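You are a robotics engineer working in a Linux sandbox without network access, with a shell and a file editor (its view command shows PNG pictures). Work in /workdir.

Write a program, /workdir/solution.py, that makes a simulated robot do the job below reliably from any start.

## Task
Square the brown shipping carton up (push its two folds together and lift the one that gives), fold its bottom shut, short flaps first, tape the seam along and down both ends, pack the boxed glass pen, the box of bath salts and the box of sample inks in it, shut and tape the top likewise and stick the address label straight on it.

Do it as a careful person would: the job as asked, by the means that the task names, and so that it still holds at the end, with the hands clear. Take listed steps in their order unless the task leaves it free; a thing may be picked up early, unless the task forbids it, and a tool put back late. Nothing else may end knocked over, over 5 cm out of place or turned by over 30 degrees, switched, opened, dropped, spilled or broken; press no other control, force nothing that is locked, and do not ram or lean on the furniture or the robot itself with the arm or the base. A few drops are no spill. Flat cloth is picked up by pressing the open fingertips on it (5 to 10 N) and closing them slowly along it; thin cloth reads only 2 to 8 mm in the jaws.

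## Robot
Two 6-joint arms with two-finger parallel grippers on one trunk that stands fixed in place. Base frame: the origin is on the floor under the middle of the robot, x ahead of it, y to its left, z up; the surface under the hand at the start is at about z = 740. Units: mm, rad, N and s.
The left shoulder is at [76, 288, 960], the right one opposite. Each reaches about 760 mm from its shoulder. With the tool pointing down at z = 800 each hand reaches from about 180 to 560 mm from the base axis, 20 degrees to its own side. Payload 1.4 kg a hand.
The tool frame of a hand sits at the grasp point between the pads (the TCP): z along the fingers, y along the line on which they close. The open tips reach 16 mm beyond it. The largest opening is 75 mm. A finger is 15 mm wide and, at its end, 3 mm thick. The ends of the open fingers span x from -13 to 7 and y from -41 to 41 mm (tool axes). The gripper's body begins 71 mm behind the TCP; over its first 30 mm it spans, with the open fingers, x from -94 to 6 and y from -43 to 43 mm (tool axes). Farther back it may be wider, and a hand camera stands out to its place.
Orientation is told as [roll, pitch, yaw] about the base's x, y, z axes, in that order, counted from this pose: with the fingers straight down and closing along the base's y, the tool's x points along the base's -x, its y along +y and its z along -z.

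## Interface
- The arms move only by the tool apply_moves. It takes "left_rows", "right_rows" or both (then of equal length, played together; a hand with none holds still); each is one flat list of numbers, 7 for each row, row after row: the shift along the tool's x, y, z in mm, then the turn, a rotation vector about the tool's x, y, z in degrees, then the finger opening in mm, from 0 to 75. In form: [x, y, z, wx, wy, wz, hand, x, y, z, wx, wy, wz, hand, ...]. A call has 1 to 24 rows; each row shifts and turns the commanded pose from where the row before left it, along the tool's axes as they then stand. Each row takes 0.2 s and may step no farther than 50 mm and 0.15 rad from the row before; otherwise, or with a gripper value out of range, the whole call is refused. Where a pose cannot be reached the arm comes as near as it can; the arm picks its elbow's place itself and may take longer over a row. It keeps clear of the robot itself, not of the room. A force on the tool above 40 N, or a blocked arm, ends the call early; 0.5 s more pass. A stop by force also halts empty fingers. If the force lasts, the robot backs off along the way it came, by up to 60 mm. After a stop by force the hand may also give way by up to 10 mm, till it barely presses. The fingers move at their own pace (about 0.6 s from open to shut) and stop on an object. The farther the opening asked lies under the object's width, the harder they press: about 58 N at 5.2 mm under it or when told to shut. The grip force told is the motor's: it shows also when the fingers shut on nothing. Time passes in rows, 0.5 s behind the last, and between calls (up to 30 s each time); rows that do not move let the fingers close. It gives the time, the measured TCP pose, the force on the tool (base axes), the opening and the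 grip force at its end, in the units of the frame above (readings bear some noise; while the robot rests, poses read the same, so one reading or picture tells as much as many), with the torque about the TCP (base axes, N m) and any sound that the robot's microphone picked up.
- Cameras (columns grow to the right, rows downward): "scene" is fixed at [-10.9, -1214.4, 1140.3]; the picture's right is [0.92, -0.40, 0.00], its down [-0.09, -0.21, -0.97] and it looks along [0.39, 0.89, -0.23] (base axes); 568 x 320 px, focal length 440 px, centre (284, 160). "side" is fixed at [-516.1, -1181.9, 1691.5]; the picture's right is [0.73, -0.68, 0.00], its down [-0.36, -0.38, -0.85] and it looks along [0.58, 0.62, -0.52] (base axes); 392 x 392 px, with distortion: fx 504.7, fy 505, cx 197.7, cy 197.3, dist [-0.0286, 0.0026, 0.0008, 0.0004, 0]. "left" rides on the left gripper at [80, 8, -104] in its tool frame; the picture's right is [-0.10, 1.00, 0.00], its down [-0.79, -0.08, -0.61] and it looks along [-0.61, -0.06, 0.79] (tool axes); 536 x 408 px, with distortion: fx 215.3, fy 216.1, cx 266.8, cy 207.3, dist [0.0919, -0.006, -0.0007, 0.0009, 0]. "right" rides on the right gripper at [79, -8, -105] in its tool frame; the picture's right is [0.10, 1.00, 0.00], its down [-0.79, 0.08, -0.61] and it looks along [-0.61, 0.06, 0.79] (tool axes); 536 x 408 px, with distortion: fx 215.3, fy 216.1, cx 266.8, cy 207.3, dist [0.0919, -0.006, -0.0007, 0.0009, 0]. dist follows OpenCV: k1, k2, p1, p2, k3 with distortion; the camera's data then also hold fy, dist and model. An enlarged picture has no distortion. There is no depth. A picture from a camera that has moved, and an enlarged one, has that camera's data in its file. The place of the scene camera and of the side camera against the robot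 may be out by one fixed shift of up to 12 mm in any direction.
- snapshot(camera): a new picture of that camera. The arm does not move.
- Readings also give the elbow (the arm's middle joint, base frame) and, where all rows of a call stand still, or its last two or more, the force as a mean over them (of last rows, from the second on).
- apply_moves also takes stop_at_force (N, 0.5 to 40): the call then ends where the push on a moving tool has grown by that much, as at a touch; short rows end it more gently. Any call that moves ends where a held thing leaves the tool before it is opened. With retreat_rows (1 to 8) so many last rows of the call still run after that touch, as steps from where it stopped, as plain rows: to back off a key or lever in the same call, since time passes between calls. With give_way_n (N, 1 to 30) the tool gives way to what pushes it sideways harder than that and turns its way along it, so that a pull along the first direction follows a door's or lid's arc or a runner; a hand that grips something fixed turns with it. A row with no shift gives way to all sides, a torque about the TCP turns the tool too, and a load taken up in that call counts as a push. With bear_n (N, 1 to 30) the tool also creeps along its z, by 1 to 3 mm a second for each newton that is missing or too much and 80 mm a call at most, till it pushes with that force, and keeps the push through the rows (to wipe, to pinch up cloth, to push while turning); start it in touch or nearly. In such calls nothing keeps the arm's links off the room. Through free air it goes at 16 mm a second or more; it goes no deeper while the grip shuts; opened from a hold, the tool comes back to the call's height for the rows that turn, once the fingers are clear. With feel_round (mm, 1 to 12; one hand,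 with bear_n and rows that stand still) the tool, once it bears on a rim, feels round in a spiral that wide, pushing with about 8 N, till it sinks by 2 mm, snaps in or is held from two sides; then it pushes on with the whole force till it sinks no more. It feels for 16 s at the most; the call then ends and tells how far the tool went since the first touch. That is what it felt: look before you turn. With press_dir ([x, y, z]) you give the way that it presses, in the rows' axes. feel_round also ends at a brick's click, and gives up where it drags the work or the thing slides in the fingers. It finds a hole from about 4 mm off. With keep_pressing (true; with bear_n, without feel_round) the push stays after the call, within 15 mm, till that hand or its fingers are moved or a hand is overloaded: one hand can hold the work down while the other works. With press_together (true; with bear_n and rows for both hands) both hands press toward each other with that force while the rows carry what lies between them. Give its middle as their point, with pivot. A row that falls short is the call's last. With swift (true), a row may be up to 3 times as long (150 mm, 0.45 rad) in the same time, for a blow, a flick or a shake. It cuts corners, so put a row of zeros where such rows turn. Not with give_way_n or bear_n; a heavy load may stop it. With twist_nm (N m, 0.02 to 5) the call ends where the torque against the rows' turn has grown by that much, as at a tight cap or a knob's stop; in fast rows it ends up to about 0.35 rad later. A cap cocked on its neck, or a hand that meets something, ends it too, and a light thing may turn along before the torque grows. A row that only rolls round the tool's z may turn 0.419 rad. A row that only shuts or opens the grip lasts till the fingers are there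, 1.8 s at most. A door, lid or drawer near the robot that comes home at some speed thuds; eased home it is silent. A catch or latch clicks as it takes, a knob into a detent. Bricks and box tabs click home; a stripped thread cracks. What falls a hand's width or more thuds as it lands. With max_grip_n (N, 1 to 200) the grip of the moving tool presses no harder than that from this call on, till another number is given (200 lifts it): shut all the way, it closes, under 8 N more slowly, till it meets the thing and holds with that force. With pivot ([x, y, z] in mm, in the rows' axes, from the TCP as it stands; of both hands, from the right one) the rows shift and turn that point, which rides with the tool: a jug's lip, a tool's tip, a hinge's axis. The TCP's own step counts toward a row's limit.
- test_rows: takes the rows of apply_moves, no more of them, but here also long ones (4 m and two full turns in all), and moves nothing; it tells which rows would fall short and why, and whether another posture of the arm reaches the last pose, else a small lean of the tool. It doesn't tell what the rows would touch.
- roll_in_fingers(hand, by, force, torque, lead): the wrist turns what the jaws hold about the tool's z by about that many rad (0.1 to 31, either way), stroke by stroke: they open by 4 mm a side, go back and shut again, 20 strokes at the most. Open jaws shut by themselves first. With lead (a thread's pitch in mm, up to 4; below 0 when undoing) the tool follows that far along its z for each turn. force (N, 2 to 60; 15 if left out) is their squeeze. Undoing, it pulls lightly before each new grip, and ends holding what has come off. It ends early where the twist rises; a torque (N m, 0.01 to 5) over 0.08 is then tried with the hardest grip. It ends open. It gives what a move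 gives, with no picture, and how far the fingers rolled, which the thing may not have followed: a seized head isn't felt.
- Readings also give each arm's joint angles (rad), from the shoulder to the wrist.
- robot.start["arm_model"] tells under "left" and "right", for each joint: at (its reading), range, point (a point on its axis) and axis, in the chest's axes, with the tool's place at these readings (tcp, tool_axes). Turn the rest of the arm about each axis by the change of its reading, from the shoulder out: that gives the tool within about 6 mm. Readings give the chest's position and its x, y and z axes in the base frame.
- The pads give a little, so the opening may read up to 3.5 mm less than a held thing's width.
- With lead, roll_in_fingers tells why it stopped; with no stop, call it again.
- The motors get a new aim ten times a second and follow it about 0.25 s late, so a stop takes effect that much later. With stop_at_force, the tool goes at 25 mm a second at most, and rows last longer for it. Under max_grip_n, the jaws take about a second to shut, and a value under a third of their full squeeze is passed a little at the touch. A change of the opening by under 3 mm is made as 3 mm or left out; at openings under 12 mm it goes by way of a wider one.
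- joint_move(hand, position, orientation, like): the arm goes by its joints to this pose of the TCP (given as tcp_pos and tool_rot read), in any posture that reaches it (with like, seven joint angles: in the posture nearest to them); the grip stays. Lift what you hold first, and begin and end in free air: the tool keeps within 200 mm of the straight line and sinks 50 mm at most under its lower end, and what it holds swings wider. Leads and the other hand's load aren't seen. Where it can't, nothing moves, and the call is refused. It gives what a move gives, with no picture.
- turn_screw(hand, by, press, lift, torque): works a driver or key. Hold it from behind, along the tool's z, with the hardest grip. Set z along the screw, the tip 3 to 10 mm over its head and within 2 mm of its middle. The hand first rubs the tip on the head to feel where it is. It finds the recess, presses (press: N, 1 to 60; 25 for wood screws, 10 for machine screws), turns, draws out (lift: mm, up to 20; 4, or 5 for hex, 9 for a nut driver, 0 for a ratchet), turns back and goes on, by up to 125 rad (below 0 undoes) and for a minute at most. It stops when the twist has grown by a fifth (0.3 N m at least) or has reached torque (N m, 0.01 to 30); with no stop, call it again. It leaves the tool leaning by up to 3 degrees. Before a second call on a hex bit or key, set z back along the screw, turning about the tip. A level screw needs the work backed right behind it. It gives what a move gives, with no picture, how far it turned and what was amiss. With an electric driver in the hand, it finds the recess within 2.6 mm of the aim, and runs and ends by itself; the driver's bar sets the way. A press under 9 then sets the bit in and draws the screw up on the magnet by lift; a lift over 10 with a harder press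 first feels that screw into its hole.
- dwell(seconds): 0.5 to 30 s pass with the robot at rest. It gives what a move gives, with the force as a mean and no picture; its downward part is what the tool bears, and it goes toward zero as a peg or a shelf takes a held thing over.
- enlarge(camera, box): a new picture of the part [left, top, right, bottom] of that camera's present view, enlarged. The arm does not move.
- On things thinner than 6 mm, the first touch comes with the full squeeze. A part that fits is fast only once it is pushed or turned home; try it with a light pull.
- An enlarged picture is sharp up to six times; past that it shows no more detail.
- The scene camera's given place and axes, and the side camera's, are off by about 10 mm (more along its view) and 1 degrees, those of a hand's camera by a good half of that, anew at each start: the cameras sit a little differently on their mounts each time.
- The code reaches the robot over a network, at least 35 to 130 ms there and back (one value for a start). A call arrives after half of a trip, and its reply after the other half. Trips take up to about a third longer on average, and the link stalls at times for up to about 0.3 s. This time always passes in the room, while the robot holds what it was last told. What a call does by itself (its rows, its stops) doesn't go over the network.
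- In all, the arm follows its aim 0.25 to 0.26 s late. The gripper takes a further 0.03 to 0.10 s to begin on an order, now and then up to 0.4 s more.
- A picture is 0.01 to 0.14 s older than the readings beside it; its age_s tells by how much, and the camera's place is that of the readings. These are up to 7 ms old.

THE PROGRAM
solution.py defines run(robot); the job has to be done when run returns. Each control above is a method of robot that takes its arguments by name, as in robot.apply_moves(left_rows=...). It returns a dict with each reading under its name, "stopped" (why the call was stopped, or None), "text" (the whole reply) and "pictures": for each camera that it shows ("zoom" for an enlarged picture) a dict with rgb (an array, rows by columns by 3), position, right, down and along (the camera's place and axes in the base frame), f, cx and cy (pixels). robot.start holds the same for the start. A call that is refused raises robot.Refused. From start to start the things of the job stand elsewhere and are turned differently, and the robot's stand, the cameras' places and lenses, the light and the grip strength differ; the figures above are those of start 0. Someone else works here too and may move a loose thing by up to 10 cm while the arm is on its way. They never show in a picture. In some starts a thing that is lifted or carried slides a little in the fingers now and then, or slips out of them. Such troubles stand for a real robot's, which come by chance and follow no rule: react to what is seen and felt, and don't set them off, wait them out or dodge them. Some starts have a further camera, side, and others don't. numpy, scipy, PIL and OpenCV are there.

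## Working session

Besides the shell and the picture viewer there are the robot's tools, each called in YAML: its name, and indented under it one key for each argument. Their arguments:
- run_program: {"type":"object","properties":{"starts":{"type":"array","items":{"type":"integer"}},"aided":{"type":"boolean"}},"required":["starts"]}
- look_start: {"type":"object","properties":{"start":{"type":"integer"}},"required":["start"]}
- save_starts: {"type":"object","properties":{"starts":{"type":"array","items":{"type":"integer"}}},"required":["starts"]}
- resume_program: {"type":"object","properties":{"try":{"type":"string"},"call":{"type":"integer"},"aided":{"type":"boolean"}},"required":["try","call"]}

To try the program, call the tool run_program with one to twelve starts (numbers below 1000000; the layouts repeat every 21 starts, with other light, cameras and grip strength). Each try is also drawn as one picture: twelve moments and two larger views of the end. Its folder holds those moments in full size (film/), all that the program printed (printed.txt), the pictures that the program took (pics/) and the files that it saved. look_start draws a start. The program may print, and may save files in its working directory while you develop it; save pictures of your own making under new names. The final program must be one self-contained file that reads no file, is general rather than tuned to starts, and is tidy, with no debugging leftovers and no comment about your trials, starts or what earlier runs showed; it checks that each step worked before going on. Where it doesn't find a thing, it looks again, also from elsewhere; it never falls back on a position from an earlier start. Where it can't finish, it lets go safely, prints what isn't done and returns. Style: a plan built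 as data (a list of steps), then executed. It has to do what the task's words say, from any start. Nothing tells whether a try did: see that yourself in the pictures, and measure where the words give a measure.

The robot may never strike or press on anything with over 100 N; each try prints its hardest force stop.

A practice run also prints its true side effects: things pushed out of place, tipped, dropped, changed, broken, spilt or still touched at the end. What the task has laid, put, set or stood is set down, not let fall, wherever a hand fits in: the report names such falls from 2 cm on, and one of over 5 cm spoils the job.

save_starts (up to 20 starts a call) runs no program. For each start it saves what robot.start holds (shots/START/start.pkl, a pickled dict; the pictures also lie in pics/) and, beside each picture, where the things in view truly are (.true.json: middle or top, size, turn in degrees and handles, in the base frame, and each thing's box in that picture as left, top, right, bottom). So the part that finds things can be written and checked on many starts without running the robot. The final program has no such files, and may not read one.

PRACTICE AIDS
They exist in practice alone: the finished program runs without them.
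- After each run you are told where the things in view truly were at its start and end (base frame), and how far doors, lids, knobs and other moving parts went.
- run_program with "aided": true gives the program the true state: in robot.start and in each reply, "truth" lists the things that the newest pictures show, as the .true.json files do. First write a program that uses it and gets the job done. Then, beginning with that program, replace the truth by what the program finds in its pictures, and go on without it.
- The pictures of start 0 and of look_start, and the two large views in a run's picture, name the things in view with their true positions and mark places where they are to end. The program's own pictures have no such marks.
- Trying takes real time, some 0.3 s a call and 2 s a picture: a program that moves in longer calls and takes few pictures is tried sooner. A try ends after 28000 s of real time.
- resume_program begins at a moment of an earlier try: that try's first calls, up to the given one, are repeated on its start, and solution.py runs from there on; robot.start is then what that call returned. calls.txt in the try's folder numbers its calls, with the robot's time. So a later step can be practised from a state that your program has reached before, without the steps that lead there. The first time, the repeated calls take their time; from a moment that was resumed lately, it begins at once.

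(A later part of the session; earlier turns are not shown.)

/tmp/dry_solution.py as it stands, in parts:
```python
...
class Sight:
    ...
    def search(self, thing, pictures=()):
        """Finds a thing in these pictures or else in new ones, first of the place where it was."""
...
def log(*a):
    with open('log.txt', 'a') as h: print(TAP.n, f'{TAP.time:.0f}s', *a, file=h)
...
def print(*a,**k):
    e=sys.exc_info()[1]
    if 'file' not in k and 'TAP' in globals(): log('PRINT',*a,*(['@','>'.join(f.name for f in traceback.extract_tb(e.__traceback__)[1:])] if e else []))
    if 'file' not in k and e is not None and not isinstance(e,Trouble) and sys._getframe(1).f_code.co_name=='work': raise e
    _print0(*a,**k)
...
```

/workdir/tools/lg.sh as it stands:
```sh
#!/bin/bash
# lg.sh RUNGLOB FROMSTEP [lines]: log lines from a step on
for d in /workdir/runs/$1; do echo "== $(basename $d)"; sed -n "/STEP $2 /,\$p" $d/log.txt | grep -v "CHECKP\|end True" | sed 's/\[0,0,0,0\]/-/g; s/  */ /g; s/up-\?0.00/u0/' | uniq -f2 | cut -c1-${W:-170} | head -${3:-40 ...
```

```bash
cd /workdir && grep -h "roller" runs/08[67]_*/log.txt | grep -- "130.5, \(-10\|-4\|0\|4\|8\|12\), 90\|100, 12\|(50, 12" | head -0; for r in runs/08[67]_*; do echo $r; grep "roller" $r/log.txt | python3 -c "
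import sys,re
out=[]
for l in sys.stdin:
    out.append(l.strip())
import itertools
for l in out[:0]: print(l)
"; done | head -3; grep "roller" runs/087_start30/log.txt | head -24; cat tools/tapes.py
```

```text
runs/086_start24
runs/086_start25
runs/086_start38
441 759s   . roller [138.5, -52.0, 90.0, 0.0, 0.0] [145.3, 7.6, -40.8] l[ 0.6  1.2 -4.1] r[ 3.2  0.9 12.7] | [467.5, -131.2, 39.8] up-1.00 c88.2 [90,90,90,91] [0,0,0,1]
446 764s   . roller [130.5, -52.0, 90.0, 0.0, 0.0] [135.5, 4.4, -43.5] l[ 3.  -3.8 -3.9] r[ 2.1 -0.7  9.5] | [467.5, -131.2, 39.8] up-1.00 c88.2 [90,90,90,91] [0,0,0,1]
447 766s   . roller [130.5, -44.0, 90.0, -5.0, 0.0] [120.9, 1.2, -39.1] l[ 4.9 -4.  -2.7] r[-2.7  4.9  4.1] | [462.9, -129.1, 39.8] up-1.00 c88.2 [90,90,90,91] [0,0,0,1]
448 768s   . roller [130.5, -10.0, 90.0, -5.0, 0.0] [119.3, -0.2, -9.6] l[ 5.2 -4.3 -2.4] r[-3.2  5.  -0.8] | [462.3, -128.8, 39.8] up-1.00 c88.2 [90,90,90,91] [0,0,0,1]
449 769s   . roller [130.5, -4.0, 90.0, -5.0, 0.0] [119.3, -0.2, -3.1] l[ 5.2 -4.3 -2.4] r[-2.9  5.  -0.4] | [462.2, -128.8, 39.8] up-1.00 c88.2 [90,90,90,91] [0,0,0,1]
450 772s   . roller [50.0, 12.0, 60.0, -0.9, -6.0] [73.4, -30.1, -11.3] l[ 6.  -5.2 -2.9] r[  6.6 -25.6 -26.9] | [429.1, -98.8, 33.8] up-1.00 c87.6 [90,90,90,91] [0,0,0,1]
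454 782s   . roller [-100.0, 12.0, 30.0, -0.9, -6.0] [-114.9, -4.4, -20.5] l[-0.2  0.8 -0.4] r[ -5.9   3.2 -23.5] | [384.4, 137.0, 34.3] up-0.99 c88.3 [53,88,52,90] [0,0,0,1]
567 960s   . roller [138.5, -52.0, 90.0, 0.0, 0.0] [144.8, 5.4, -40.1] l[ 1.2  1.6 -4.4] r[ 1.1  0.9 13.2] | [492.0, -158.8, 46.0] up-1.00 c88.1 [90,90,90,90] [0,0,0,1]
572 965s   . roller [130.5, -52.0, 90.0, 0.0, 0.0] [136.3, 3.4, -43.3] l[ 5.8 -2.1 -4.7] r[ 2.3 -0.5  9.5] | [491.9, -158.7, 46.0] up-1.00 c88.1 [90,90,90,90] [0,0,0,1]
573 967s   . roller [130.5, -44.0, 90.0, -5.0, 0.0] [127.8, 2.0, -40.2] l[ 6.4 -2.7 -4.1] r[-0.5  2.4  3.8] | [490.2, -157.6, 46.3] up-1.00 c88.1 [90,90,90,90] [0,0,0,1]
574 969s   . roller [130.5, -10.0, 90.0, -5.0, 0.0] [126.5, 1.1, -6.8] l[ 6.7 -2.9 -3.7] r[-1.3  2.4  3. ] | [489.4, -157.0, 46.2] up-1.00 c88.1 [90,90,90,90] [0,0,0,1]
575 970s   . roller [130.5, -4.0, 90.0, -5.0, 0.0] [126.4, 1.0, 0.3] l[ 6.8 -3.1 -3.6] r[-1.4  2.4  4.1] | [489.3, -157.0, 46.2] up-1.00 c88.1 [90,90,90,90] [0,0,0,1]
576 971s   . roller [130.5, 0.0, 90.0, -5.0, 0.0] [110.9, 5.0, 11.9] l[ 6.7 -2.9 -4.3] r[-6.6 11.  10.8] | [490.4, -156.8, 46.6] up-1.00 c88.2 [90,90,90,90] [0,0,0,1]
577 974s   . roller [50.0, 12.0, 70.0, -0.9, -6.0] [43.9, -0.3, 11.1] l[ 6.7 -2.9 -4.3] r[-2.8  2.5 -0.5] | [490.4, -156.8, 46.6] up-1.00 c88.2 [90,90,90,90] [0,0,0,1]
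581 984s   . roller [-100.0, 12.0, 40.0, -0.9, -6.0] [-109.4, 3.2, 11.0] l[ 0.9  0.8 -0.7] r[-3.7  3.6  3. ] | [483.7, -153.1, 46.5] up-1.00 c88.2 [90,90,90,90] [0,0,0,1]
588 994s   . roller [-108.0, 12.0, 40.0, -1.8, -4.5] [-133.1, 4.3, -6.6] l[-5.1  6.7 -4.8] r[ -9.4  12.4 -10.6] | [490.4, -156.8, 46.6] up-1.00 c88.2 [90,90,90,90] [0,0,0,1]
589 996s   . roller [-130.5, -8.0, 40.0, 1.0, 0.0] [-129.3, 2.9, 1.8] l[-6.4  7.4 -4.3] r[ 2.6 -2.  12. ] | [490.4, -156.8, 46.6] up-1.00 c88.2 [90,90,90,90] [0,0,0,1]
590 996s   . roller [-130.5, -14.0, 40.0, 1.0, 0.0] [-130.1, 4.3, -2.5] l[-6.4  7.4 -4.3] r[ 2.6 -1.2 13.9] | [490.4, -156.8, 46.6] up-1.00 c88.2 [90,90,90,90] [0,0,0,1]
591 997s   . roller [-130.5, -20.0, 40.0, 1.0, 0.0] [-130.0, 4.0, -9.2] l[-6.4  7.4 -4.3] r[ 2.6 -1.4 13.2] | [490.4, -156.8, 46.6] up-1.00 c88.2 [90,90,90,90] [0,0,0,1]
592 1000s   . roller [-130.5, -30.0, 40.0, 5.0, 0.0] [-125.5, 2.0, -18.2] l[-6.4  7.4 -4.3] r[ 5.  -4.  13.2] | [490.4, -156.8, 46.6] up-1.00 c88.2 [90,90,90,90] [0,0,0,1]
593 1001s   . roller [-130.5, -48.0, 40.0, 5.0, 0.0] [-125.9, 2.1, -36.3] l[-6.4  7.4 -4.3] r[ 4.7 -3.9 13.2] | [490.4, -156.8, 46.6] up-1.00 c88.2 [90,90,90,90] [0,0,0,1]
594 1002s   . roller [-130.5, -48.0, 46.0, 3.0, 0.0] [-127.8, 2.4, -39.2] l[-6.4  7.4 -4.3] r[ 1.7 -1.4  8.7] | [490.4, -156.8, 46.6] up-1.00 c88.2 [90,90,90,90] [0,0,0,1]
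595 1003s   . roller [-132.4, -48.0, 52.0, 3.0, 0.0] [-128.6, 3.4, -37.6] l[-6.4  7.4 -3.8] r[ 1.7 -1.   9.7] | [490.6, -156.6, 46.5] up-1.00 c88.2 [90,90,90,90] [0,0,0,1]
596 1004s   . roller [-140.4, -48.0, 52.0, 0.0, 0.0] [-143.4, 4.8, -41.9] l[-6.4  7.4 -3.8] r[-0.7  3.   6.7] | [490.6, -156.6, 46.5] up-1.00 c88.2 [90,90,90,90] [0,0,0,1]
import glob,re,sys
for f in sorted(glob.glob('/workdir/runs/'+sys.argv[1]+'/log.txt')):
    row=[]; name=f.split('/')[-2]
    for l in open(f):
        m=re.search(r'roller \[(.*?)\] \[(.*?)\]',l)
        if m:
            k=[float(x) for x in m[1].split(',')]; g=[float(x) for x in m[2].split(',')]
            if k[0]==138.5:
                if row: print(name,' '.join(row))
                row=['S']
            if k[0]==130.5 and k[1]>=-10: row.append(f"{g[0]:.0f}")
            if k[0] in(50,-100): row.append(f"| {k[0]:.0f}@{k[2]:.0f}:{g[0]-k[0]:.0f},{g[1]:.0f}")
            if -170<k[0]<-107 and k[1]==12: row.append(f"({k[0]:.0f}:{g[0]:.0f},{g[2]:.0f})")
        elif row and 'snap' in l: row.append('SNAP')
        elif row and 'PRINT tape' in l: row.append('!'+l.split(':')[1].split('@')[0])
        elif row and ' taped ' in l: row.append(l.split()[-1])
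    if row: print(name,' '.join(row))
```

```bash
cd /workdir && cat > tools/edge.py <<'EOF'
import glob,re,sys
for f in sorted(sum((glob.glob('/workdir/runs/'+a+'/log.txt') for a in sys.argv[1:]),[])):
    row=[]; name=f.split('/')[-2]
    for l in open(f):
        m=re.search(r'roller \[(.*?)\] \[(.*?)\].*\| \[(.*?)\]',l)
        if m:
            k=[float(x) for x in m[1].split(',')]; g=[float(x) for x in m[2].split(',')]; c=[float(x) for x in m[3].split(',')]
            if k[0]==138.5:
                if row: print(name,' '.join(row))
                row=['S']; c0=c
            if k[0]==130.5 and k[1]>=-44 and k[2]==90: row.append(f"{k[1]:.0f}:({g[0]:.0f},{g[2]:.0f})")
            if k[0] in(50,-100) or (k[2]<90 and k[4]==-6): row.append(f"| {k[0]:.0f}:({g[0]:.0f},{g[1]:.0f},{g[2]:.0f}) mv {((c[0]-c0[0])**2+(c[1]-c0[1])**2)**.5:.0f}")
    if row: print(name,' '.join(row))
EOF
python3 tools/edge.py '08[3-7]_*'
```

```text
084_start13 S -44:(125,-44) -10:(124,-11) -4:(125,-3) 0:(124,0) 4:(121,6) 8:(94,15) | 50:(26,1,12) mv 2 | -100:(-120,13,13) mv 3
084_start13 S -44:(126,-40) -10:(126,-3) -4:(121,8) 0:(82,13) | 50:(28,7,11) mv 0 | -100:(-119,13,12) mv 0
084_start14 S -44:(125,-43) -10:(125,-9) -4:(125,-3) 0:(88,12) | 50:(28,3,10) mv 0 | -100:(-132,11,-2) mv 2
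084_start16 S -44:(125,-42) -10:(124,-9) -4:(124,-2) 0:(119,7) | 50:(28,0,10) mv 1 | -100:(-128,13,-0) mv 7
084_start16 S -44:(127,-41) -10:(126,-8) -4:(126,0) 0:(120,9) 4:(82,12) | 50:(29,3,12) mv 0 | -100:(-133,13,-1) mv 0
084_start22 S -44:(125,-43) -10:(126,-9) -4:(126,-0) 0:(106,12) | 50:(28,1,11) mv 1 | -100:(-131,13,1) mv 2
084_start22 S -44:(121,-45) -10:(122,-9) -4:(122,-4) 0:(116,8) | 50:(26,3,12) mv 0 | -100:(-136,9,-5) mv 0
084_start32 S -44:(130,-44) -10:(129,-11) -4:(129,-4) 0:(121,9) 4:(74,13) | 50:(30,1,11) mv 0 | -100:(-125,13,10) mv 14
084_start32 S -44:(127,-47) -10:(122,-13) -4:(122,-7) 0:(121,-4) 4:(121,1) 8:(114,10) | 50:(32,7,12) mv 8
084_start32 S -44:(128,-44) -10:(126,-12) -4:(125,-6) 0:(124,-2) 4:(124,2) 8:(120,7) 12:(74,13) | 50:(30,5,12) mv 5 | -100:(-127,14,10) mv 18
084_start32 S -44:(128,-43) -10:(128,-8) -4:(128,-3) 0:(128,2) 4:(118,16) | 50:(33,6,15) mv 0 | -100:(-134,13,-0) mv 0
084_start32 S -44:(130,-42) -10:(130,-7) -4:(130,-3) 0:(117,13) | 50:(31,4,13) mv 0 | -100:(-135,10,-5) mv 0
085_start17 S -44:(120,-41) -10:(120,-5) -4:(108,8) | 50:(40,-4,10) mv 8 | -100:(-110,2,10) mv 8
085_start17 S -44:(137,-37) -10:(138,-2) -4:(83,13) | 50:(42,-2,13) mv 0 | -100:(-120,3,4) mv 2
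085_start17 S -44:(128,-40) -10:(127,-5) -4:(115,11) | 50:(46,-1,12) mv 0 | -100:(-106,5,12) mv 0
085_start18 S -44:(126,-42) -10:(126,-8) -4:(125,0) 0:(80,12) | 50:(43,1,10) mv 3 | -100:(-110,6,11) mv 3
085_start19 S -44:(126,-41) -10:(126,-5) -4:(121,3) 0:(84,10) | 50:(43,-1,10) mv 1 | -100:(-108,6,9) mv 1
085_start19 S -44:(130,-40) -10:(129,-6) -4:(117,10) | 50:(44,0,11) mv 5 | -100:(-107,6,11) mv 5
085_start21 S -44:(119,-42) -10:(119,-8) -4:(119,-3) | 50:(44,3,14) mv 9 | -100:(-110,5,13) mv 9
085_start21 S -44:(123,-41) -10:(122,-7) -4:(122,-1) 0:(119,8) | 50:(45,2,13) mv 0 | -100:(-109,5,10) mv 0
085_start35 S -44:(126,-39) -10:(124,-6) -4:(112,11) | 50:(43,-2,10) mv 1 | -100:(-110,5,11) mv 1
085_start35 S -44:(130,-40) -10:(129,-7) -4:(114,10) | 50:(42,-0,10) mv 3 | -100:(-109,6,11) mv 3
085_start35 S -44:(128,-41) -10:(127,-7) -4:(116,7) | 50:(40,0,9) mv 3 | -100:(-109,6,9) mv 3
085_start36 S -44:(124,-39) -10:(124,-6) -4:(117,7) | 50:(44,-0,9) mv 0 | -100:(-109,5,9) mv 0
085_start36 S -44:(127,-40) -10:(127,-7) -4:(125,0) 0:(80,12) | 50:(45,0,10) mv 0 | -100:(-108,4,10) mv 0
086_start24 S -44:(128,-39) -10:(127,-5) -4:(126,0) 0:(82,15) | 50:(45,3,13) mv 1 | -100:(-104,6,14) mv 1
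086_start24 S -44:(128,-40) -10:(127,-8) -4:(127,-1) 0:(75,13) | 50:(45,2,12) mv 0 | -100:(-108,6,11) mv 0
086_start25 S -44:(126,-41) -10:(126,-9) -4:(123,3) 0:(78,12) | 50:(43,1,11) mv 0 | -100:(-108,5,9) mv 0
086_start25 S -44:(125,-41) -10:(126,-6) -4:(125,-1) 0:(122,8) 4:(86,17) | 50:(48,2,14) mv 0 | -100:(-107,5,13) mv 0
086_start38 S -44:(123,-41) -10:(123,-7) -4:(115,6) | 50:(46,1,10) mv 4 | -100:(-106,6,10) mv 4
086_start38 S -44:(116,-42) -10:(117,-8) -4:(116,0) | 50:(44,-1,11) mv 11 | -100:(-108,5,11) mv 11
086_start38 S -44:(127,-40) -10:(126,-6) -4:(119,6) | 50:(43,-2,11) mv 0 | -100:(-107,3,10) mv 0
086_start39 S -44:(124,-41) -10:(124,-8) -4:(123,-0) 0:(113,12) | 50:(45,4,11) mv 3 | -100:(-108,6,10) mv 3
086_start39 S -44:(126,-41) -10:(125,-6) -4:(118,7) | 50:(43,-1,11) mv 0 | -100:(-107,4,10) mv 0
086_start40 S -44:(122,-42) -10:(122,-7) -4:(120,1) 0:(92,11) | 50:(42,0,10) mv 5 | -100:(-108,4,11) mv 5
086_start40 S -44:(124,-42) -10:(124,-6) -4:(123,1) 0:(99,13) | 50:(43,-0,12) mv 0 | -100:(-110,6,10) mv 0
086_start56 S -44:(124,-40) -10:(124,-6) -4:(116,6) | 50:(43,2,10) mv 0 | -100:(-109,6,9) mv 0
086_start56 S -44:(125,-42) -10:(125,-6) -4:(120,4) 0:(112,10) | 50:(45,4,11) mv 0 | -100:(-107,5,10) mv 0
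087_start26 S -44:(122,-43) -10:(121,-8) -4:(113,4) | 50:(45,-2,10) mv 7 | -100:(-110,4,12) mv 7
087_start26 S -44:(128,-42) -10:(128,-7) -4:(120,7) 0:(76,13) | 50:(45,1,12) mv 0 | -100:(-109,7,12) mv 0
087_start27 S -44:(124,-41) -10:(124,-8) -4:(122,4) 0:(77,13) | 50:(42,-1,11) mv 2 | -100:(-108,6,10) mv 2
087_start27 S -44:(127,-41) -10:(128,-7) -4:(124,2) 0:(82,11) | 50:(44,0,12) mv 0 | -100:(-108,6,13) mv 0
087_start28 S -44:(125,-43) -10:(126,-11) -4:(125,-5) 0:(116,9) | 50:(46,-2,9) mv 0 | -100:(-108,4,10) mv 0
087_start28 S -44:(126,-41) -10:(126,-6) -4:(121,6) 0:(83,13) | 50:(44,0,10) mv 0 | -100:(-108,6,11) mv 0
087_start28 S -44:(126,-40) -10:(126,-6) -4:(122,6) 0:(92,12) | 50:(44,0,11) mv 0 | -100:(-108,5,11) mv 0
087_start30 S -44:(121,-39) -10:(119,-10) -4:(119,-3) | 50:(73,-30,-11) mv 50 | -100:(-115,-4,-20) mv 281
087_start30 S -44:(128,-40) -10:(126,-7) -4:(126,0) 0:(111,12) | 50:(44,-0,11) mv 3 | -100:(-109,3,11) mv 10
087_start30 S -44:(125,-40) -10:(124,-6) -4:(123,3) 0:(110,15) | 50:(46,-1,12) mv 0 | -100:(-108,4,12) mv 0
087_start31 S -44:(128,-39) -10:(128,-4) -4:(125,1) 0:(114,11) | 50:(45,1,13) mv 4 | -100:(-109,6,14) mv 4
087_start31 S -44:(126,-41) -10:(125,-7) -4:(118,7) | 50:(43,-2,11) mv 0 | -100:(-109,5,10) mv 0
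087_start33 S -44:(120,-41) -10:(120,-8) -4:(115,4) | 50:(44,0,11) mv 11 | -100:(-103,0,13) mv 11
087_start33 S -44:(129,-39) -10:(129,-3) -4:(121,10) 0:(77,12) | 50:(43,-3,12) mv 0 | -100:(-110,4,13) mv 0
```

```bash
cd /workdir && cat src/fit.py && sed -n 1,200p src/cam.py | grep -n "def like" -A32; grep -n "def find_flat\|def add" -A22 src/calib.py | head -90
```

```text
def solve(residuals, x, sigma, centre=None, scale=1.0, rounds=6):
    """Robust least squares with a Gaussian prior. Gives the solution and its covariance."""
    x, sigma = np.array(x, float), np.asarray(sigma, float)
    centre = np.zeros(len(x)) if centre is None else np.asarray(centre, float)
    steps = np.diag(np.minimum(sigma, 1.0) * 1e-3)
    for _ in range(rounds):
        r = residuals(x)
        jac = np.column_stack([(residuals(x + s) - r) / s.max() for s in steps])
        step = np.zeros(len(x))
        for _ in range(5):
            weight = 1 / (1 + ((r + jac @ step) / scale) ** 2) / scale ** 2 / 4
            normal = jac.T @ (jac * weight[:, None]) + np.diag(sigma ** -2.0)
            step = -np.linalg.solve(normal, jac.T @ (weight * r) + (x - centre) / sigma ** 2)
        x += step
        if np.abs(step).max() < 0.02:
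            break
    return x, np.linalg.inv(normal)


def along(segments, spacing):
    """Evenly spread places on line segments, as segment numbers and fractions."""
    counts = np.maximum(2, np.linalg.norm(segments[:, 1] - segments[:, 0], axis=1) / spacing).astype(int)
    return np.repeat(np.arange(len(segments)), counts), np.concatenate([(np.arange(n) + 0.5) / n for n in counts])


class Edges:
    """Where the edges of a model are found in a picture.

    Segments are given in the camera's frame. With sign 1 the feature is higher on the right of a segment
    as the picture shows it, with -1 on its left, with 0 on either side. Of two edges, the one nearer to the aim
    is taken, which lies so many pixels to the right."""

    def __init__(self, picture, feature, segments, search, least, sign=1, spacing=5.0, hidden=None, aim=0):
        self.picture = picture
        index, part = along(segments, spacing)
        a, b = segments[index, 0], segments[index, 1]
        points = a + part[:, None] * (b - a)
        pixels = picture.project(points)
        tangent = picture.project(points + 0.01 * (b - a)) - pixels
        tangent /= np.linalg.norm(tangent, axis=1, keepdims=True) + 1e-9
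        normal = tangent[:, ::-1] * [-1, 1]
        seen = picture.inside(pixels, 4) & (points[:, 2] > 15) & picture.clear(pixels)
        if hidden is not None:
            seen &= ~hidden(points, index)
        offsets = np.arange(-search - 1.5, search + 1.6, 0.5)
        line = pixels[:, None] + offsets[None, :, None] * normal[:, None]
        profile = sum(sample(feature, line + k * tangent[:, None]) for k in (-1.2, 0, 1.2)) / 3
        slope = gaussian_filter1d(profile, 1.4, axis=1, order=1) * 2
        sign = np.broadcast_to(sign, len(segments))[index, None]
        slope = np.where(sign == 0, np.abs(slope), slope * sign)
        slope[~picture.clear(line)] = 0
        peak = (slope[:, 3:-3] >= slope[:, 2:-4]) & (slope[:, 3:-3] >= slope[:, 4:-2])
        score = np.minimum(slope[:, 3:-3], 4 * least) + 0.05 * slope[:, 3:-3]
        j = np.argmax(peak * score * (1 - 0.4 * np.abs(offsets[3:-3] - aim) / search), axis=1) + 3
        k = np.arange(len(j))
        before, here, after = slope[k, j - 1], slope[k, j], slope[k, j + 1]
        shift = offsets[j] + 0.25 * np.clip((before - after) / np.minimum(before - 2 * here + after, -1e-6), -1, 1)
        found = seen & (here > least) & peak[k, j - 3]
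        self.expected = np.bincount(index[seen], minlength=len(segments))
        self.index, self.part, self.normal = index[found], part[found], normal[found]
        self.pixels = (pixels + shift[:, None] * normal)[found]

    def residuals(self, segments):
        a, b = segments[self.index, 0], segments[self.index, 1]
        pixels = self.picture.project(a + self.part[:, None] * (b - a)) if len(a) else self.pixels
        return ((pixels - self.pixels) * self.normal).sum(axis=1)

    def support(self, segments, within=1.0):
        """For each segment, how many of its places lie on an edge."""
        return np.bincount(self.index[np.abs(self.residuals(segments)) < within], minlength=len(self.expected))


def chain_of(points):
    points = np.asarray(points, float)
    return np.stack([points[:-1], points[1:]], axis=1)


Fit = namedtuple("Fit", "x share count spread")


class Outline:
    """The outer outline of a group of boxes as a picture shows it, with the boxes on its right.

    Parts of it that lie behind the other boxes, or within so many pixels of another part, are left out."""

    def __init__(self, picture, boxes, others=(), apart=2.0):
        self.picture, self.boxes, self.others, self.apart = picture, boxes, others, apart
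        self.eye, shared = picture.frame[:3, 3], np.equal(*SIGNS[BOX_EDGES.T])
        picks = []
        for k, box in enumerate(boxes):
            facing = SIGNS[BOX_EDGES[:, 0]] * apply(inv(box.frame), self.eye) > box.half
            rim = BOX_EDGES[(facing & shared).sum(axis=1) == 1]
            a, b = (box.corners() - self.eye)[rim.T]
            picks.append(8 * k + np.where((np.cross(a, b) @ (box.frame[:3, 3] - self.eye) > 0)[:, None], rim, rim[:, ::-1]))
        self.picks = np.vstack(picks)
        self.segments = self.moved(np.vstack([box.corners() for box in boxes]))
        self.outward = unit(np.cross(self.segments[:, 1], self.segments[:, 0]))

    def moved(self, corners):
        """Its segments in the camera's frame, for other places of the boxes' corners."""
        return apply(inv(self.picture.frame), corners[self.picks])

    def hidden(self, points, index):
        pixel = self.outward[index] * np.linalg.norm(points, axis=1, keepdims=True) / self.picture.focal[0]
        rays = (points + np.multiply.outer([0.5, self.apart], pixel)) @ self.picture.frame[:3, :3].T
        return np.any([np.isfinite(box.entry(self.eye, rays)) for box in self.boxes]
                      + [box.entry(self.eye, rays) < 1 for box in self.others], axis=(0, 1))

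    def flanks(self, offset, spacing):
        """Points of the base frame so many mm inside and outside of the outline."""
        index, part = along(self.segments, spacing)
        points = self.segments[index, 0] + part[:, None] * (self.segments[index, 1] - self.segments[index, 0])
        keep = ~self.hidden(points, index)
        return apply(self.picture.frame, points[keep] + np.multiply.outer([-offset, offset], self.outward[index[keep]]))


def sweep(pictures, colour, shape, frames, reach, step, plane=(X, Y)):
    """The frame at which a shape's outline fits a colour best, among these and their shifts in a plane."""
    grid = np.arange(-reach, reach + 0.1, step)
    shifts = np.stack(np.meshgrid(grid, grid), axis=-1).reshape(-1, 2) @ np.array(plane)
    scores = np.zeros((len(frames), len(shifts)))
    for picture in pictures:
        like = cv2.GaussianBlur(picture.like(colour), (0, 0), 1.5)
        for k, frame in enumerate(frames):
            boxes = shape(frame)
            spacing = np.clip(max(box.half.max() for box in boxes) / 5, 8, 30)
            points = Outline(picture, boxes).flanks(0.7 * step, spacing)[:, None] + shifts[:, None]
            pixels = picture.pixels(points)
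            u, v = np.moveaxis(np.clip(pixels.round().astype(int), 0, [picture.width - 1, picture.height - 1]), -1, 0)
            scores[k] += (np.subtract(*like[v, u]) * picture.clear(pixels).all(axis=0)).sum(axis=1)
    k, shift = np.unravel_index(scores.argmax(), scores.shape)
    return shifted(frames[k], shifts[shift])


def fit_outline(pictures, colour, shape, spread, others=(), searches=(9, 5, 3)):
    """Lays the outline of shape(x) on the edges of a colour. x is expected near 0, within its spread."""
    x = np.zeros(len(spread))
    for search in searches:
        outlines = [Outline(picture, shape(x), others, search) for picture in pictures]
        found = [Edges(o.picture, o.picture.like(colour), o.segments, search, 0.06, hidden=o.hidden) for o in outlines]

        def residuals(x):
            corners = np.vstack([box.corners() for box in shape(x)])
            return np.concatenate([edges.residuals(outline.moved(corners)) for outline, edges in zip(outlines, found)])
        x, covariance = solve(residuals, x, spread, scale=search / 3, rounds=3)
    count = (np.abs(residuals(x)) < 2.5).sum()
    return Fit(x, count / max(sum(edges.expected.sum() for edges in found), 1), count, np.sqrt(np.diag(covariance)))
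97:    def like(self, colour):
98-        """How much each pixel has this colour, from 0 to 1."""
99-        if colour not in self.likes:
100-            if colour == "white":
101-                like = np.clip(self.brightness + 0.5, 0, 1.2)
102-            elif colour == "grey":
103-                like = np.clip(1.2 - np.linalg.norm(self.tint, axis=2) / 0.25, 0, 1) * np.clip(2 + 2.5 * self.brightness, 0, 1)
104-            else:
105-                hue, leeway, full = HUES[colour]
106-                strength, aside = np.moveaxis(self.tint @ rot(Z, hue)[:2, :2], -1, 0)
107-                like = np.clip(strength / full, 0, 1) * np.clip(3 - 2.5 * np.degrees(np.arctan2(np.abs(aside), strength)) / leeway, 0, 1)
108-            self.likes[colour] = like.astype(np.float32)
109-        return self.likes[colour]
110-
111-
112-def sample(image, pixels):
113-    return map_coordinates(image, [pixels[..., 1], pixels[..., 0]], order=1, mode="nearest")
77:    def add(self, picture):
78-        """Takes a picture in, if it shows the carton well. Where two in a row disagree with the others, it has moved."""
79-        fit = fit_flat_carton(picture, self.carton) if self.views else None
80-        if fit is None:
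81-            frame, score = spot_flat_carton(picture)
82-            fit = fit_flat_carton(picture, frame) if score > 0.35 else None
83-        if fit is None:
84-            return
85-        seen = picture.frame @ fit[1]
86-        place = np.array([seen[0, 3], seen[1, 3], heading(seen[:, 0])])
87-        self.views.append((picture, fit[0]))
88-        if len(self.views) == 1:
89-            self.place = place
90-        if self.update() < 3:
91-            self.doubtful = False
92-            return
93-        self.views, self.place = (self.views[-1:], place) if self.doubtful or len(self.views) < 2 else (self.views[:-1], self.place)
94-        self.doubtful = not self.doubtful
95-        self.update()
96-
97-    def misfits(self, view, errors, place):
98-        picture, edges = view
99-        return edges.residuals(apply(inv(self.camera(picture.arm, picture.bent, errors)) @ flat(*place), FLAT_OUTLINE))[::2]
```

```bash
cd /workdir && cat src/carton.py; W=200 tools/lg.sh 087_start30 11 30
```

```text
# ----------------------------------------------------------------------------------------------------------------------
# The carton
# ----------------------------------------------------------------------------------------------------------------------

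LENGTH, WIDTH, HEIGHT, FLAP, BOARD = 230.0, 150.0, 111.0, 76.0, 3.5
WALLS = ("front", "right", "back", "left")
SHORT_WALLS, LONG_WALLS = ("left", "right"), ("front", "back")
TOP, SIDE, BOTTOM = 1, 0, -1


class Carton:
    """The carton's frame lies in its middle, x toward its right wall and z toward its top.

    The corner angle is 0 when it is flat and 90 when it is square; a flap's angle is 0 in line with its wall
    and 90 when it is shut."""

    def __init__(self, frame, corner=90.0, flaps=None):
        self.frame, self.corner = frame, corner
        self.flaps = dict(flaps or {(wall, end): 0.0 for wall in WALLS for end in (TOP, BOTTOM)})

    def copy(self, frame=None, corner=None):
        return Carton(self.frame if frame is None else frame, self.corner if corner is None else corner, self.flaps)

    @property
    def up(self):
        """What is uppermost: its top, a side or its bottom."""
        return int(round(self.frame[2, 2]))

    @property
    def site(self):
        """Where its middle is, and how far its length is turned from the robot's right."""
        return np.array([*self.frame[:2, 3], wrap(heading(self.frame[:, 0]) + 90)])

    def at(self, site, up=None):
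        """The same carton at another site, or with another part uppermost."""
        up = self.up if up is None else up
        return self.copy(flat(*site) @ pose(r=axes(up * Z if up else X, -Y))).rested()

    def folded(self, walls, end, angle):
        """The same carton with the flaps of these walls at an angle."""
        return Carton(self.frame, self.corner, {**self.flaps, **{(wall, end): angle for wall in walls}})

    def wall(self, name):
        """The frame in the middle of a wall's board, with y pointing out of the carton and z toward its top."""
        across = rot(Z, -self.corner)[:, 0]
        middle, turned = {"front": (-across * WIDTH / 2, 0), "right": (X * LENGTH / 2, -self.corner),
                          "back": (across * WIDTH / 2, 180), "left": (-X * LENGTH / 2, 180 - self.corner)}[name]
        return self.frame @ pose(middle, rot(Z, turned)) @ pose(Y * BOARD / 2)

    def flap(self, name, end, angle=None):
        """The frame in the middle of a flap's crease, with y on its outer side and z toward its free edge."""
        angle = self.flaps[name, end] if angle is None else angle
        height = HEIGHT / 2 - (BOARD if name in SHORT_WALLS else 0)
        return self.wall(name) @ pose(Z * end * height, np.diag([end, 1.0, end]) @ rot(X, angle))

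    def short_wall(self, side):
        """The short wall on the robot's left (1) or right (-1)."""
        return max(SHORT_WALLS, key=lambda name: side * self.wall(name)[1, 3])

    def long_wall(self, side):
        """The long wall that is farther from the robot (1) or nearer (-1)."""
        return max(LONG_WALLS, key=lambda name: side * self.wall(name)[0, 3])

    def panels(self):
        """A box for each wall and flap."""
        boxes = {}
        for name in WALLS:
            half = np.array([WIDTH, BOARD, HEIGHT - 2 * BOARD] if name in SHORT_WALLS else [LENGTH, BOARD, HEIGHT]) / 2
            boxes[name] = Box(self.wall(name), -half, half)
            for end in (TOP, BOTTOM):
                boxes[name, end] = Box(self.flap(name, end), [3 - half[0], -BOARD / 2, 0], [half[0] - 3, BOARD / 2, FLAP])
        return boxes

    def boxes(self):
        return list(self.panels().values())

    def corners(self):
        return np.vstack([box.corners() for box in self.boxes()])

    def rested(self):
        """The same carton, lowered or raised on to the table."""
        return self.copy(shifted(self.frame, Z * (TABLE - self.corners()[:, 2].min())))


def lying_carton(bed, corner):
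    """The carton on its front wall, whose middle is at a frame on the table, with its x along the frame's."""
    across = WIDTH / 2 * rot(Y, -corner)[:, 0]
    return Carton(bed @ pose(across + BOARD * Z, axes(Y, X)), corner)


def bed_of(carton):
    """The frame on the table under the middle of the lying carton's front wall."""
    return flat(*apply(carton.frame, rot(Z, -carton.corner)[:, 0] * -WIDTH / 2)[:2], carton.site[2] - 90)


def seam_of(carton):
    """The frame in the middle of the standing carton's upper face, with x along the seam to the robot's right."""
    return flat(*carton.site[:2], carton.site[2] - 90, carton.frame[2, 3] + (HEIGHT + BOARD) / 2)
== 087_start30
263 505s STEP 11 fold the long flaps of the bottom
269 520s . arrived l[-0.3 -0.6 0. ] r[ 1.1 -0.6 -0.1] | [478.7, -139.5, 3.9] up-1.00 c91.4 [0,88,0,91] [0,0,1,1]
270 521s . borne 0.0 [0.0, 0.0, 0.0] [0.0, 0.0, 0.0] l[-0.9 1.1 -3.6] r[-0.1 2. -0.6] | [478.7, -139.5, 3.9] up-1.00 c91.4 [0,88,0,91] [0,0,1,1]
271 522s . borne 0.5 [0.0, -0.3, 0.1] [0.0, -0.3, 0.0] l[-0.1 1.3 -2.1] r[ 0.7 -1.1 -1.5] | [477.8, -140.0, 5.5] up-1.00 c91.4 [0,88,0,91] [0,0,1,1]
272 523s . borne 1.0 [0.2, -0.7, 0.1] [0.0, -0.1, 0.0] l[-0.4 0.7 -1.4] r[-0.7 0.4 -2.3] | [477.3, -139.9, 11.1] up-1.00 c91.4 [0,88,0,91] [0,0,1,1]
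273 524s . borne 1.5 [0.3, -1.0, 0.1] [0.1, -0.2, 0.0] l[-1.3 0.2 -1.5] r[-0.6 -0.7 -1.7] | [478.6, -139.9, 16.0] up-1.00 c91.4 [0,88,0,91] [0,0,1,1]
274 525s . borne 2.0 [0.5, -1.2, 0.1] [0.1, -0.1, 0.0] l[ 0.4 -0.9 -0.8] r[-0. 0.1 -2.6] | [480.1, -139.9, 21.9] up-1.00 c91.4 [0,88,0,91] [0,0,1,1]
275 526s . borne 2.5 [0.4, -0.8, 0.1] [0.1, -0.1, 0.0] l[0.8 0.4 0.2] r[-0.3 -1.4 -2.5] | [480.2, -139.7, 25.6] up-1.00 c91.3 [0,88,0,91] [0,0,1,1]
276 527s . borne 3.0 [0.5, -0.8, 0.1] [0.0, -0.0, 0.0] l[0.7 0.5 0.3] r[ 0.2 -0.7 -1.3] | [481.6, -138.3, 31.3] up-1.00 c91.3 [0,88,0,91] [0,0,1,1]
277 528s . borne 3.5 [0.5, -0.8, 0.1] [-0.0, 0.0, 0.0] l[-0.4 0.4 0.2] r[-0.9 -0.8 -1. ] | [480.8, -138.4, 36.3] up-1.00 c91.4 [0,88,0,91] [0,0,1,1]
278 528s . borne 4.0 [0.7, -0.8, 0.1] [-0.0, 0.0, 0.0] l[ 0.4 1.3 -0. ] r[ 0.2 0.4 -1.5] | [481.7, -136.5, 41.2] up-1.00 c91.5 [0,88,0,91] [0,0,1,1]
278 528s . pushed l[ 0.4 1.3 -0. ] r[ 0.2 0.4 -1.5] | [481.7, -136.5, 41.2] up-1.00 c91.5 [0,88,0,91] [0,0,1,1]
283 540s seen [483.3, -136.0, 41.2] up-1.00 c90.8 [1,87,1,88] [1,2,3,1] cpu1
283 540s true [481.7, -136.5, 41.2] up-1.00 c91.5 [0,88,0,91] [0,0,1,1] 
289 554s . arrived l[0.5 0.1 2. ] r[ 0.4 -0.2 0. ] | [481.7, -136.5, 41.2] up-1.00 c91.5 [0,88,0,91] [0,0,1,1]
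290 555s . borne 0.0 [0.0, 0.0, 0.0] [0.0, 0.0, 0.0] l[ 0.6 2.1 -0.5] r[ 0.1 0.2 -1.5] | [481.9, -136.5, 41.2] up-1.00 c91.4 [2,88,0,91] [0,0,1,1]
291 556s . borne 0.4 [-2.2, -1.9, -0.5] [2.0, 1.7, -0.9] l[-0.7 2.6 -1.5] r[-1.1 -0.4 -6.2] | [483.3, -135.1, 42.3] up-1.00 c91.3 [7,88,4,91] [0,0,1,1]
292 557s . borne 0.9 [-4.3, -3.7, -0.9] [4.2, 3.7, -1.5] l[-2.5 3.1 -1.1] r[ 0.6 -2.7 -4.8] | [484.1, -134.5, 43.3] up-1.00 c91.3 [14,88,8,91] [0,0,1,1]
293 558s . borne 1.3 [-4.7, -4.1, -1.0] [4.7, 4.1, -2.3] l[-2. 3.5 -1.3] r[ 1.5 -1.5 -1.7] | [484.2, -134.5, 43.3] up-1.00 c91.3 [22,88,9,91] [0,0,1,1]
294 559s . borne 1.8 [-4.7, -4.1, -1.0] [4.4, 3.8, -3.2] l[-2. 3.5 -1.3] r[ 2.5 -1.7 -0.3] | [484.0, -134.4, 43.3] up-1.00 c91.3 [30,88,9,91] [0,0,1,1]
295 560s . borne 2.2 [-4.5, -3.9, -0.9] [3.9, 3.4, -3.8] l[-2.8 3.3 -1.6] r[ 2.7 -0.1 0.2] | [483.8, -134.4, 43.4] up-1.00 c91.4 [39,88,9,91] [0,0,1,1]
296 561s . borne 2.7 [-4.0, -3.5, -0.7] [3.1, 2.7, -4.1] l[-4.9 2.8 -0.7] r[ 2.7 -0.5 1.1] | [483.0, -134.7, 43.6] up-1.00 c91.5 [48,88,8,91] [0,0,1,1]
297 562s . borne 3.1 [-3.2, -2.8, -0.5] [2.6, 2.3, -4.5] l[-3. 0.8 -1.6] r[ 3.5 -0.3 0.4] | [483.7, -136.0, 43.6] up-1.00 c90.4 [56,88,8,91] [2,0,1,1]
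298 563s . borne 3.6 [-2.2, -2.0, -0.3] [1.7, 1.5, -3.9] l[-0.5 -0.6 -1. ] r[ 3.1 -0.4 1.9] | [484.7, -137.0, 43.6] up-1.00 c89.3 [62,88,7,91] [2,0,1,1]
299 564s . borne 4.0 [-1.3, -1.2, -0.1] [1.1, 0.9, -3.9] l[ 0.9 -2.1 -2.5] r[ 3. -0.3 2.2] | [484.9, -137.7, 43.6] up-1.00 c88.8 [70,88,6,91] [2,0,1,1]
300 565s . borne 4.4 [-0.7, -0.6, -0.1] [0.6, 0.6, -3.8] l[-0.9 -1.3 -3.6] r[3.9 0.1 4.4] | [485.1, -137.7, 43.6] up-1.00 c88.8 [76,88,2,91] [2,0,1,1]
301 566s . borne 4.9 [0.1, 0.0, -0.0] [0.1, 0.1, -4.1] l[ 0.7 0.4 -5.3] r[3.8 0.4 1.2] | [485.2, -137.6, 43.7] up-1.00 c88.7 [86,89,2,91] [2,0,1,1]
302 567s . borne 5.3 [0.1, 0.1, 0.2] [0.0, 0.0, -7.9] l[ 1. 1.1 -11.2] r[ 2.9 0.2 -1.9] | [485.2, -137.4, 43.6] up-1.00 c88.7 [90,90,2,91] [2,0,1,1]
303 568s . borne 5.3 [-0.0, -0.0, 0.8] [0.0, 0.0, -7.9] l[ 1.5 0.4 -6.7] r[ 3.4 0.4 -1.3] | [485.2, -137.4, 43.6] up-1.00 c88.7 [90,90,2,91] [2,0,1,1]
304 569s . borne 5.8 [-0.2, -0.2, 1.1] [0.0, 0.0, -12.0] l[ 0.1 0.5 -7.9] r[ 2.8 -0.4 -2.7] | [485.2, -137.4, 43.6] up-1.00 c88.7 [90,90,2,91] [2,0,1,1]
```

```bash
cd /workdir && grep -n "" runs/087_start30/log.txt | awk -F: '{ $1=""; print }' | sed -n '/^ 304 569s/,/STEP 12/p' | cut -c1-210 | tail -n +2 | head -48; sed -n '/STEP 12/,+8p' runs/087_start30/log.txt | cut -c1-200 | head -14
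```

```text
 305 570s   . borne 6.2 [-0.3, -0.3, 1.5] [0.0, 0.0, -14.0] l[-1.7 -0.1  9.6] r[ 2.1 -0.5 -2.9] | [485.2, -137.4, 43.6] up-1.00 c88.7 [90,90,2,91] [2,0,1,1]
 306 571s   . borne 6.2 [-0.2, -0.1, 1.0] [0.0, 0.0, -14.0] l[-1.7  0.2 13.8] r[ 2.1 -0.5 -2.9] | [485.2, -137.4, 43.6] up-1.00 c88.7 [90,90,2,91] [2,0,1,1]
 307 572s   . borne 6.2 [-0.1, -0.1, 0.1] [0.0, 0.0, -14.0] l[-1.3  0.5 12.3] r[ 2.1 -0.5 -2.9] | [485.2, -137.4, 43.6] up-1.00 c88.7 [90,90,2,91] [2,0,1,1]
 308 573s   . borne 6.2 [0.0, 0.0, -0.6] [0.0, 0.0, -14.0] l[-1.2  1.1  8. ] r[ 2.1 -0.5 -2.9] | [485.2, -137.4, 43.6] up-1.00 c88.7 [90,90,1,91] [2,0,1,1]
 309 574s   . borne 6.7 [0.1, 0.1, -1.0] [0.0, 0.0, -14.0] l[ 0.4  1.9 -6.6] r[ 1.7  0.2 -2.9] | [485.2, -137.4, 43.6] up-1.00 c88.7 [90,90,1,91] [2,0,1,1]
 310 575s   . borne 7.1 [-0.5, -0.4, -1.0] [0.5, 0.5, -14.0] l[ 0.9  3.5 -9.5] r[ 2.2  0.4 -3.2] | [485.3, -137.4, 43.6] up-1.00 c88.7 [90,90,2,91] [2,0,1,1]
 311 576s   . borne 7.1 [-0.7, -0.6, -0.5] [0.5, 0.5, -14.0] l[ 0.1  2.6 -9.9] r[ 2.2  0.4 -3.2] | [485.3, -137.4, 43.6] up-1.00 c88.7 [90,90,2,91] [2,0,1,1]
 312 577s   . borne 7.1 [-0.8, -0.7, 0.1] [0.5, 0.5, -14.0] l[ 0.4  2.4 -9.1] r[ 2.3  0.2 -3.2] | [485.2, -137.6, 43.7] up-1.00 c88.7 [90,90,2,91] [2,0,1,1]
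 313 578s   . borne 7.1 [-0.9, -0.8, 0.6] [0.5, 0.5, -14.0] l[ 0.8  2.  -8.1] r[ 2.3  0.2 -3.2] | [485.2, -137.6, 43.7] up-1.00 c88.7 [90,90,2,91] [2,0,1,1]
 314 579s   . borne 7.6 [-3.2, -2.8, -0.1] [2.6, 2.3, -14.0] l[ 1.3  2.3 -6.6] r[ 3.8  1.  -2.4] | [485.1, -137.4, 43.9] up-1.00 c88.7 [90,90,9,91] [2,0,1,1]
 315 580s   . borne 8.0 [-5.5, -4.8, -0.9] [4.7, 4.1, -14.0] l[ 3.4  3.7 -6.4] r[ 3.9  2.3 -2.2] | [484.8, -137.4, 43.8] up-1.00 c88.7 [90,90,13,91] [2,0,1,1]
 316 581s   . borne 8.4 [-5.8, -5.1, -2.1] [4.6, 4.0, -14.0] l[ 6.   5.4 -3.3] r[ 2.7  1.1 -2.5] | [483.8, -138.5, 43.8] up-1.00 c88.7 [90,90,15,91] [3,0,0,1]
 317 582s   . borne 8.9 [-6.2, -5.5, -3.6] [4.5, 4.0, -14.0] l[ 5.2  4.  -3.4] r[ 2.5  1.  -2.6] | [483.5, -138.8, 43.8] up-1.00 c88.7 [90,90,25,91] [3,0,-1,1]
 318 583s   . borne 9.3 [-6.0, -5.3, -5.0] [4.1, 3.6, -14.0] l[ 3.7  0.3 -5. ] r[ 1.7 -0.3 -2.6] | [482.7, -139.7, 43.7] up-1.00 c88.7 [90,90,38,91] [4,0,-2,1]
 319 584s   . borne 9.8 [-5.4, -4.7, -6.2] [3.6, 3.2, -14.0] l[-39.2 -17.8  -7.6] r[ 5.3  2.9 -3. ] | [486.8, -135.7, 43.7] up-1.00 c88.7 [90,90,64,91] [0,0,3,1]
 320 585s   . borne 9.8 [-3.7, -3.2, -4.5] [3.6, 3.2, -14.0] l[-35.6 -15.3  -9.9] r[ 6.2  4.1 -2.6] | [487.8, -134.7, 43.8] up-1.00 c88.7 [90,90,66,91] [-1,0,4,1]
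 321 586s   . borne 9.8 [-2.1, -1.8, -2.9] [3.6, 3.2, -14.0] l[-30.8 -12.   -5.4] r[ 8.6  5.6 -2.9] | [489.7, -132.9, 43.7] up-1.00 c88.7 [90,90,63,91] [-3,0,6,1]
 322 587s   . borne 9.8 [-1.1, -1.0, -2.1] [3.6, 3.2, -14.0] l[-26.5  -8.4   0.1] r[ 9.7  6.8 -3.3] | [491.2, -131.4, 43.7] up-1.00 c88.8 [90,90,59,91] [-4,0,7,1]
 323 588s   . borne 10.2 [-0.6, -0.5, -2.1] [2.9, 2.5, -14.0] l[-19.   -4.8   7.5] r[10.6  7.6 -3.1] | [491.8, -130.9, 43.7] up-1.00 c88.8 [90,90,55,91] [-4,0,8,1]
 324 589s   . borne 10.2 [-0.4, -0.4, -2.3] [2.9, 2.5, -14.0] l[-19.   -4.8   7.5] r[10.6  7.6 -3.1] | [491.8, -130.9, 43.7] up-1.00 c88.7 [90,90,55,91] [-4,0,8,1]
 325 590s   . borne 10.2 [-0.2, -0.2, -2.4] [2.9, 2.5, -14.0] l[-17.8  -4.1   8.1] r[10.6  7.6 -3.1] | [491.9, -130.9, 43.8] up-1.00 c88.7 [90,90,54,91] [-4,0,8,1]
 326 591s   . borne 10.2 [-0.1, -0.1, -2.5] [2.9, 2.5, -14.0] l[-18.1  -4.4   8. ] r[11.   7.8 -3. ] | [491.9, -130.8, 43.8] up-1.00 c88.7 [90,90,54,91] [-4,0,8,1]
 327 592s   . borne 10.7 [0.3, 0.3, -1.8] [2.0, 1.8, -14.0] l[-13.5  -3.4  10.9] r[10.   7.4 -3.3] | [492.0, -130.8, 43.8] up-1.00 c88.7 [90,90,56,91] [-4,0,8,1]
 328 593s   . borne 11.1 [0.3, 0.3, -1.4] [1.2, 1.1, -14.0] l[-11.5  -3.6  11.2] r[10.3  6.2 -2.8] | [492.0, -130.8, 43.8] up-1.00 c88.7 [90,90,60,91] [-4,0,8,1]
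 329 594s   . borne 11.1 [0.2, 0.2, -1.9] [1.2, 1.1, -14.0] l[-12.   -3.8  10.7] r[ 9.4  6.8 -3.7] | [491.9, -130.8, 43.8] up-1.00 c88.7 [90,90,60,91] [-4,0,8,1]
 330 595s   . borne 11.1 [0.1, 0.1, -2.4] [1.2, 1.1, -14.0] l[-11.7  -3.4  10.8] r[ 9.4  6.8 -3.7] | [492.0, -130.8, 43.8] up-1.00 c88.7 [90,90,60,91] [-4,0,8,1]
 331 596s   . borne 11.1 [-0.0, -0.0, -3.0] [1.2, 1.1, -14.0] l[-12.9  -4.1  11.2] r[ 9.4  6.8 -3.7] | [492.0, -130.8, 43.8] up-1.00 c88.7 [90,90,60,91] [-4,0,8,1]
 332 597s   . borne 11.6 [-0.1, -0.0, -2.9] [0.6, 0.5, -14.0] l[-13.8  -5.2  12.9] r[ 9.   6.2 -3. ] | [492.0, -130.9, 43.8] up-1.00 c88.7 [90,90,65,91] [-4,0,8,1]
 333 598s   . borne 11.6 [-0.1, -0.1, -3.6] [0.6, 0.5, -14.0] l[-14.2  -5.1  11.6] r[ 8.9  6.2 -3.9] | [492.0, -131.0, 43.8] up-1.00 c88.7 [90,90,66,91] [-4,0,8,1]
 334 599s   . borne 11.6 [-0.2, -0.2, -4.3] [0.6, 0.5, -14.0] l[-15.1  -6.2   8.9] r[ 8.9  6.2 -3.9] | [491.9, -130.9, 43.8] up-1.00 c88.7 [90,90,68,91] [-4,0,8,1]
 335 600s   . borne 11.6 [-0.3, -0.2, -4.8] [0.6, 0.5, -14.0] l[-15.2  -6.2   8.9] r[ 9.   6.2 -3. ] | [491.9, -130.9, 43.8] up-1.00 c88.7 [90,90,68,91] [-4,0,8,1]
 336 601s   . borne 12.0 [-0.0, -0.0, -4.8] [0.0, 0.0, -14.0] l[-16.7  -9.8  -2.3] r[ 8.7  5.2 -4. ] | [491.9, -130.9, 43.8] up-1.00 c88.7 [90,90,82,91] [-4,0,8,1]
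 338 605s   . borne 12.0 [-0.0, -0.0, -4.7] [0.0, 0.0, -14.0] l[-16.  -10.2  -1.8] r[ 8.7  5.2 -4. ] | [491.9, -130.9, 43.8] up-1.00 c88.7 [90,90,82,91] [-4,0,8,1]
 340 608s   . borne 12.0 [-0.0, -0.0, -4.5] [0.0, 0.0, -14.0] l[-17.  -11.1  -2.3] r[ 8.7  5.2 -4. ] | [491.9, -130.9, 43.8] up-1.00 c88.7 [90,90,82,91] [-4,0,8,1]
 342 612s   . borne 12.0 [-0.0, -0.0, -4.4] [0.0, 0.0, -14.0] l[-16.1 -11.7  -2.1] r[ 8.7  5.2 -4. ] | [491.9, -130.9, 43.8] up-1.00 c88.7 [90,90,82,91] [-4,0,8,1]
 343 614s   . folded 12.0 l[-15.8 -11.9  -1.9] r[ 8.7  5.2 -4. ] | [491.9, -130.9, 43.7] up-1.00 c88.7 [90,90,82,91] [-4,0,8,1]
 360 639s   seen [489.0, 21.3, 47.1] up-1.00 c87.7 [54,87,48,88] [0,5,3,0] cpu6
 360 639s   true [486.7, 24.6, 46.2] up-1.00 c88.4 [53,88,48,91] [-1,0,2,1] 
 360 639s   end True cpu13
 360 639s CHECKPOINT s12
 360 639s STEP 12 tape the bottom
360 639s STEP 12 tape the bottom
366 654s   . arrived l[1.9 0.5 3.6] r[-0.4  0.2  3.2] | [486.8, 24.6, 46.2] up-1.00 c88.4 [53,88,48,91] [-1,0,2,1]
367 656s   . borne 0.0 [0.0, 0.0, 0.0] [0.0, 0.0, 0.0] l[-1.5  1.4 -2.6] r[ 0.3 -0.  -1.2] | [489.2, 21.9, 46.3] up-1.00 c88.3 [53,88,48,91] [-1,0,2,1]
368 656s   . borne 0.5 [0.5, -0.5, 0.0] [-0.0, 0.0, 0.0] l[-1.2  0.9 -3.2] r[ 2.3 -0.7 -0.2] | [498.0, 10.7, 44.3] up-1.00 c88.2 [53,88,47,91] [-1,0,2,1]
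369 658s   . borne 1.0 [0.9, -0.9, 0.0] [-0.2, 0.2, 0.0] l[ 0.6  0.3 -2.7] r[ 2.  -0.8 -4. ] | [507.8, 0.5, 43.0] up-1.00 c88.2 [53,88,47,91] [-1,0,2,1]
370 659s   . borne 1.5 [0.8, -0.9, 0.0] [-0.3, 0.3, 0.1] l[-0.7  0.5 -2.6] r[ 1.3  1.1 -2. ] | [515.8, -9.3, 42.1] up-1.00 c88.2 [53,88,47,91] [-1,0,2,1]
371 660s   . borne 2.0 [1.0, -1.1, 0.0] [-0.3, 0.4, 0.1] l[-0.   0.8 -2.7] r[ 1.4  1.  -3.1] | [524.6, -19.2, 40.8] up-1.00 c88.2 [53,88,47,91] [-1,0,2,1]
372 661s   . borne 2.5 [1.2, -1.3, 0.0] [-0.3, 0.4, 0.1] l[-0.8  0.9 -2.5] r[ 0.9  0.6 -3.5] | [532.9, -28.8, 39.5] up-1.00 c88.2 [53,88,47,91] [-1,0,2,1]
373 662s   . borne 3.0 [1.4, -1.6, 0.0] [-0.4, 0.4, 0.1] l[ 0.8 -0.  -2.4] r[ 1.  -1.5 -3.2] | [543.0, -39.7, 38.0] up-1.00 c88.2 [53,88,47,91] [-1,0,2,1]
```

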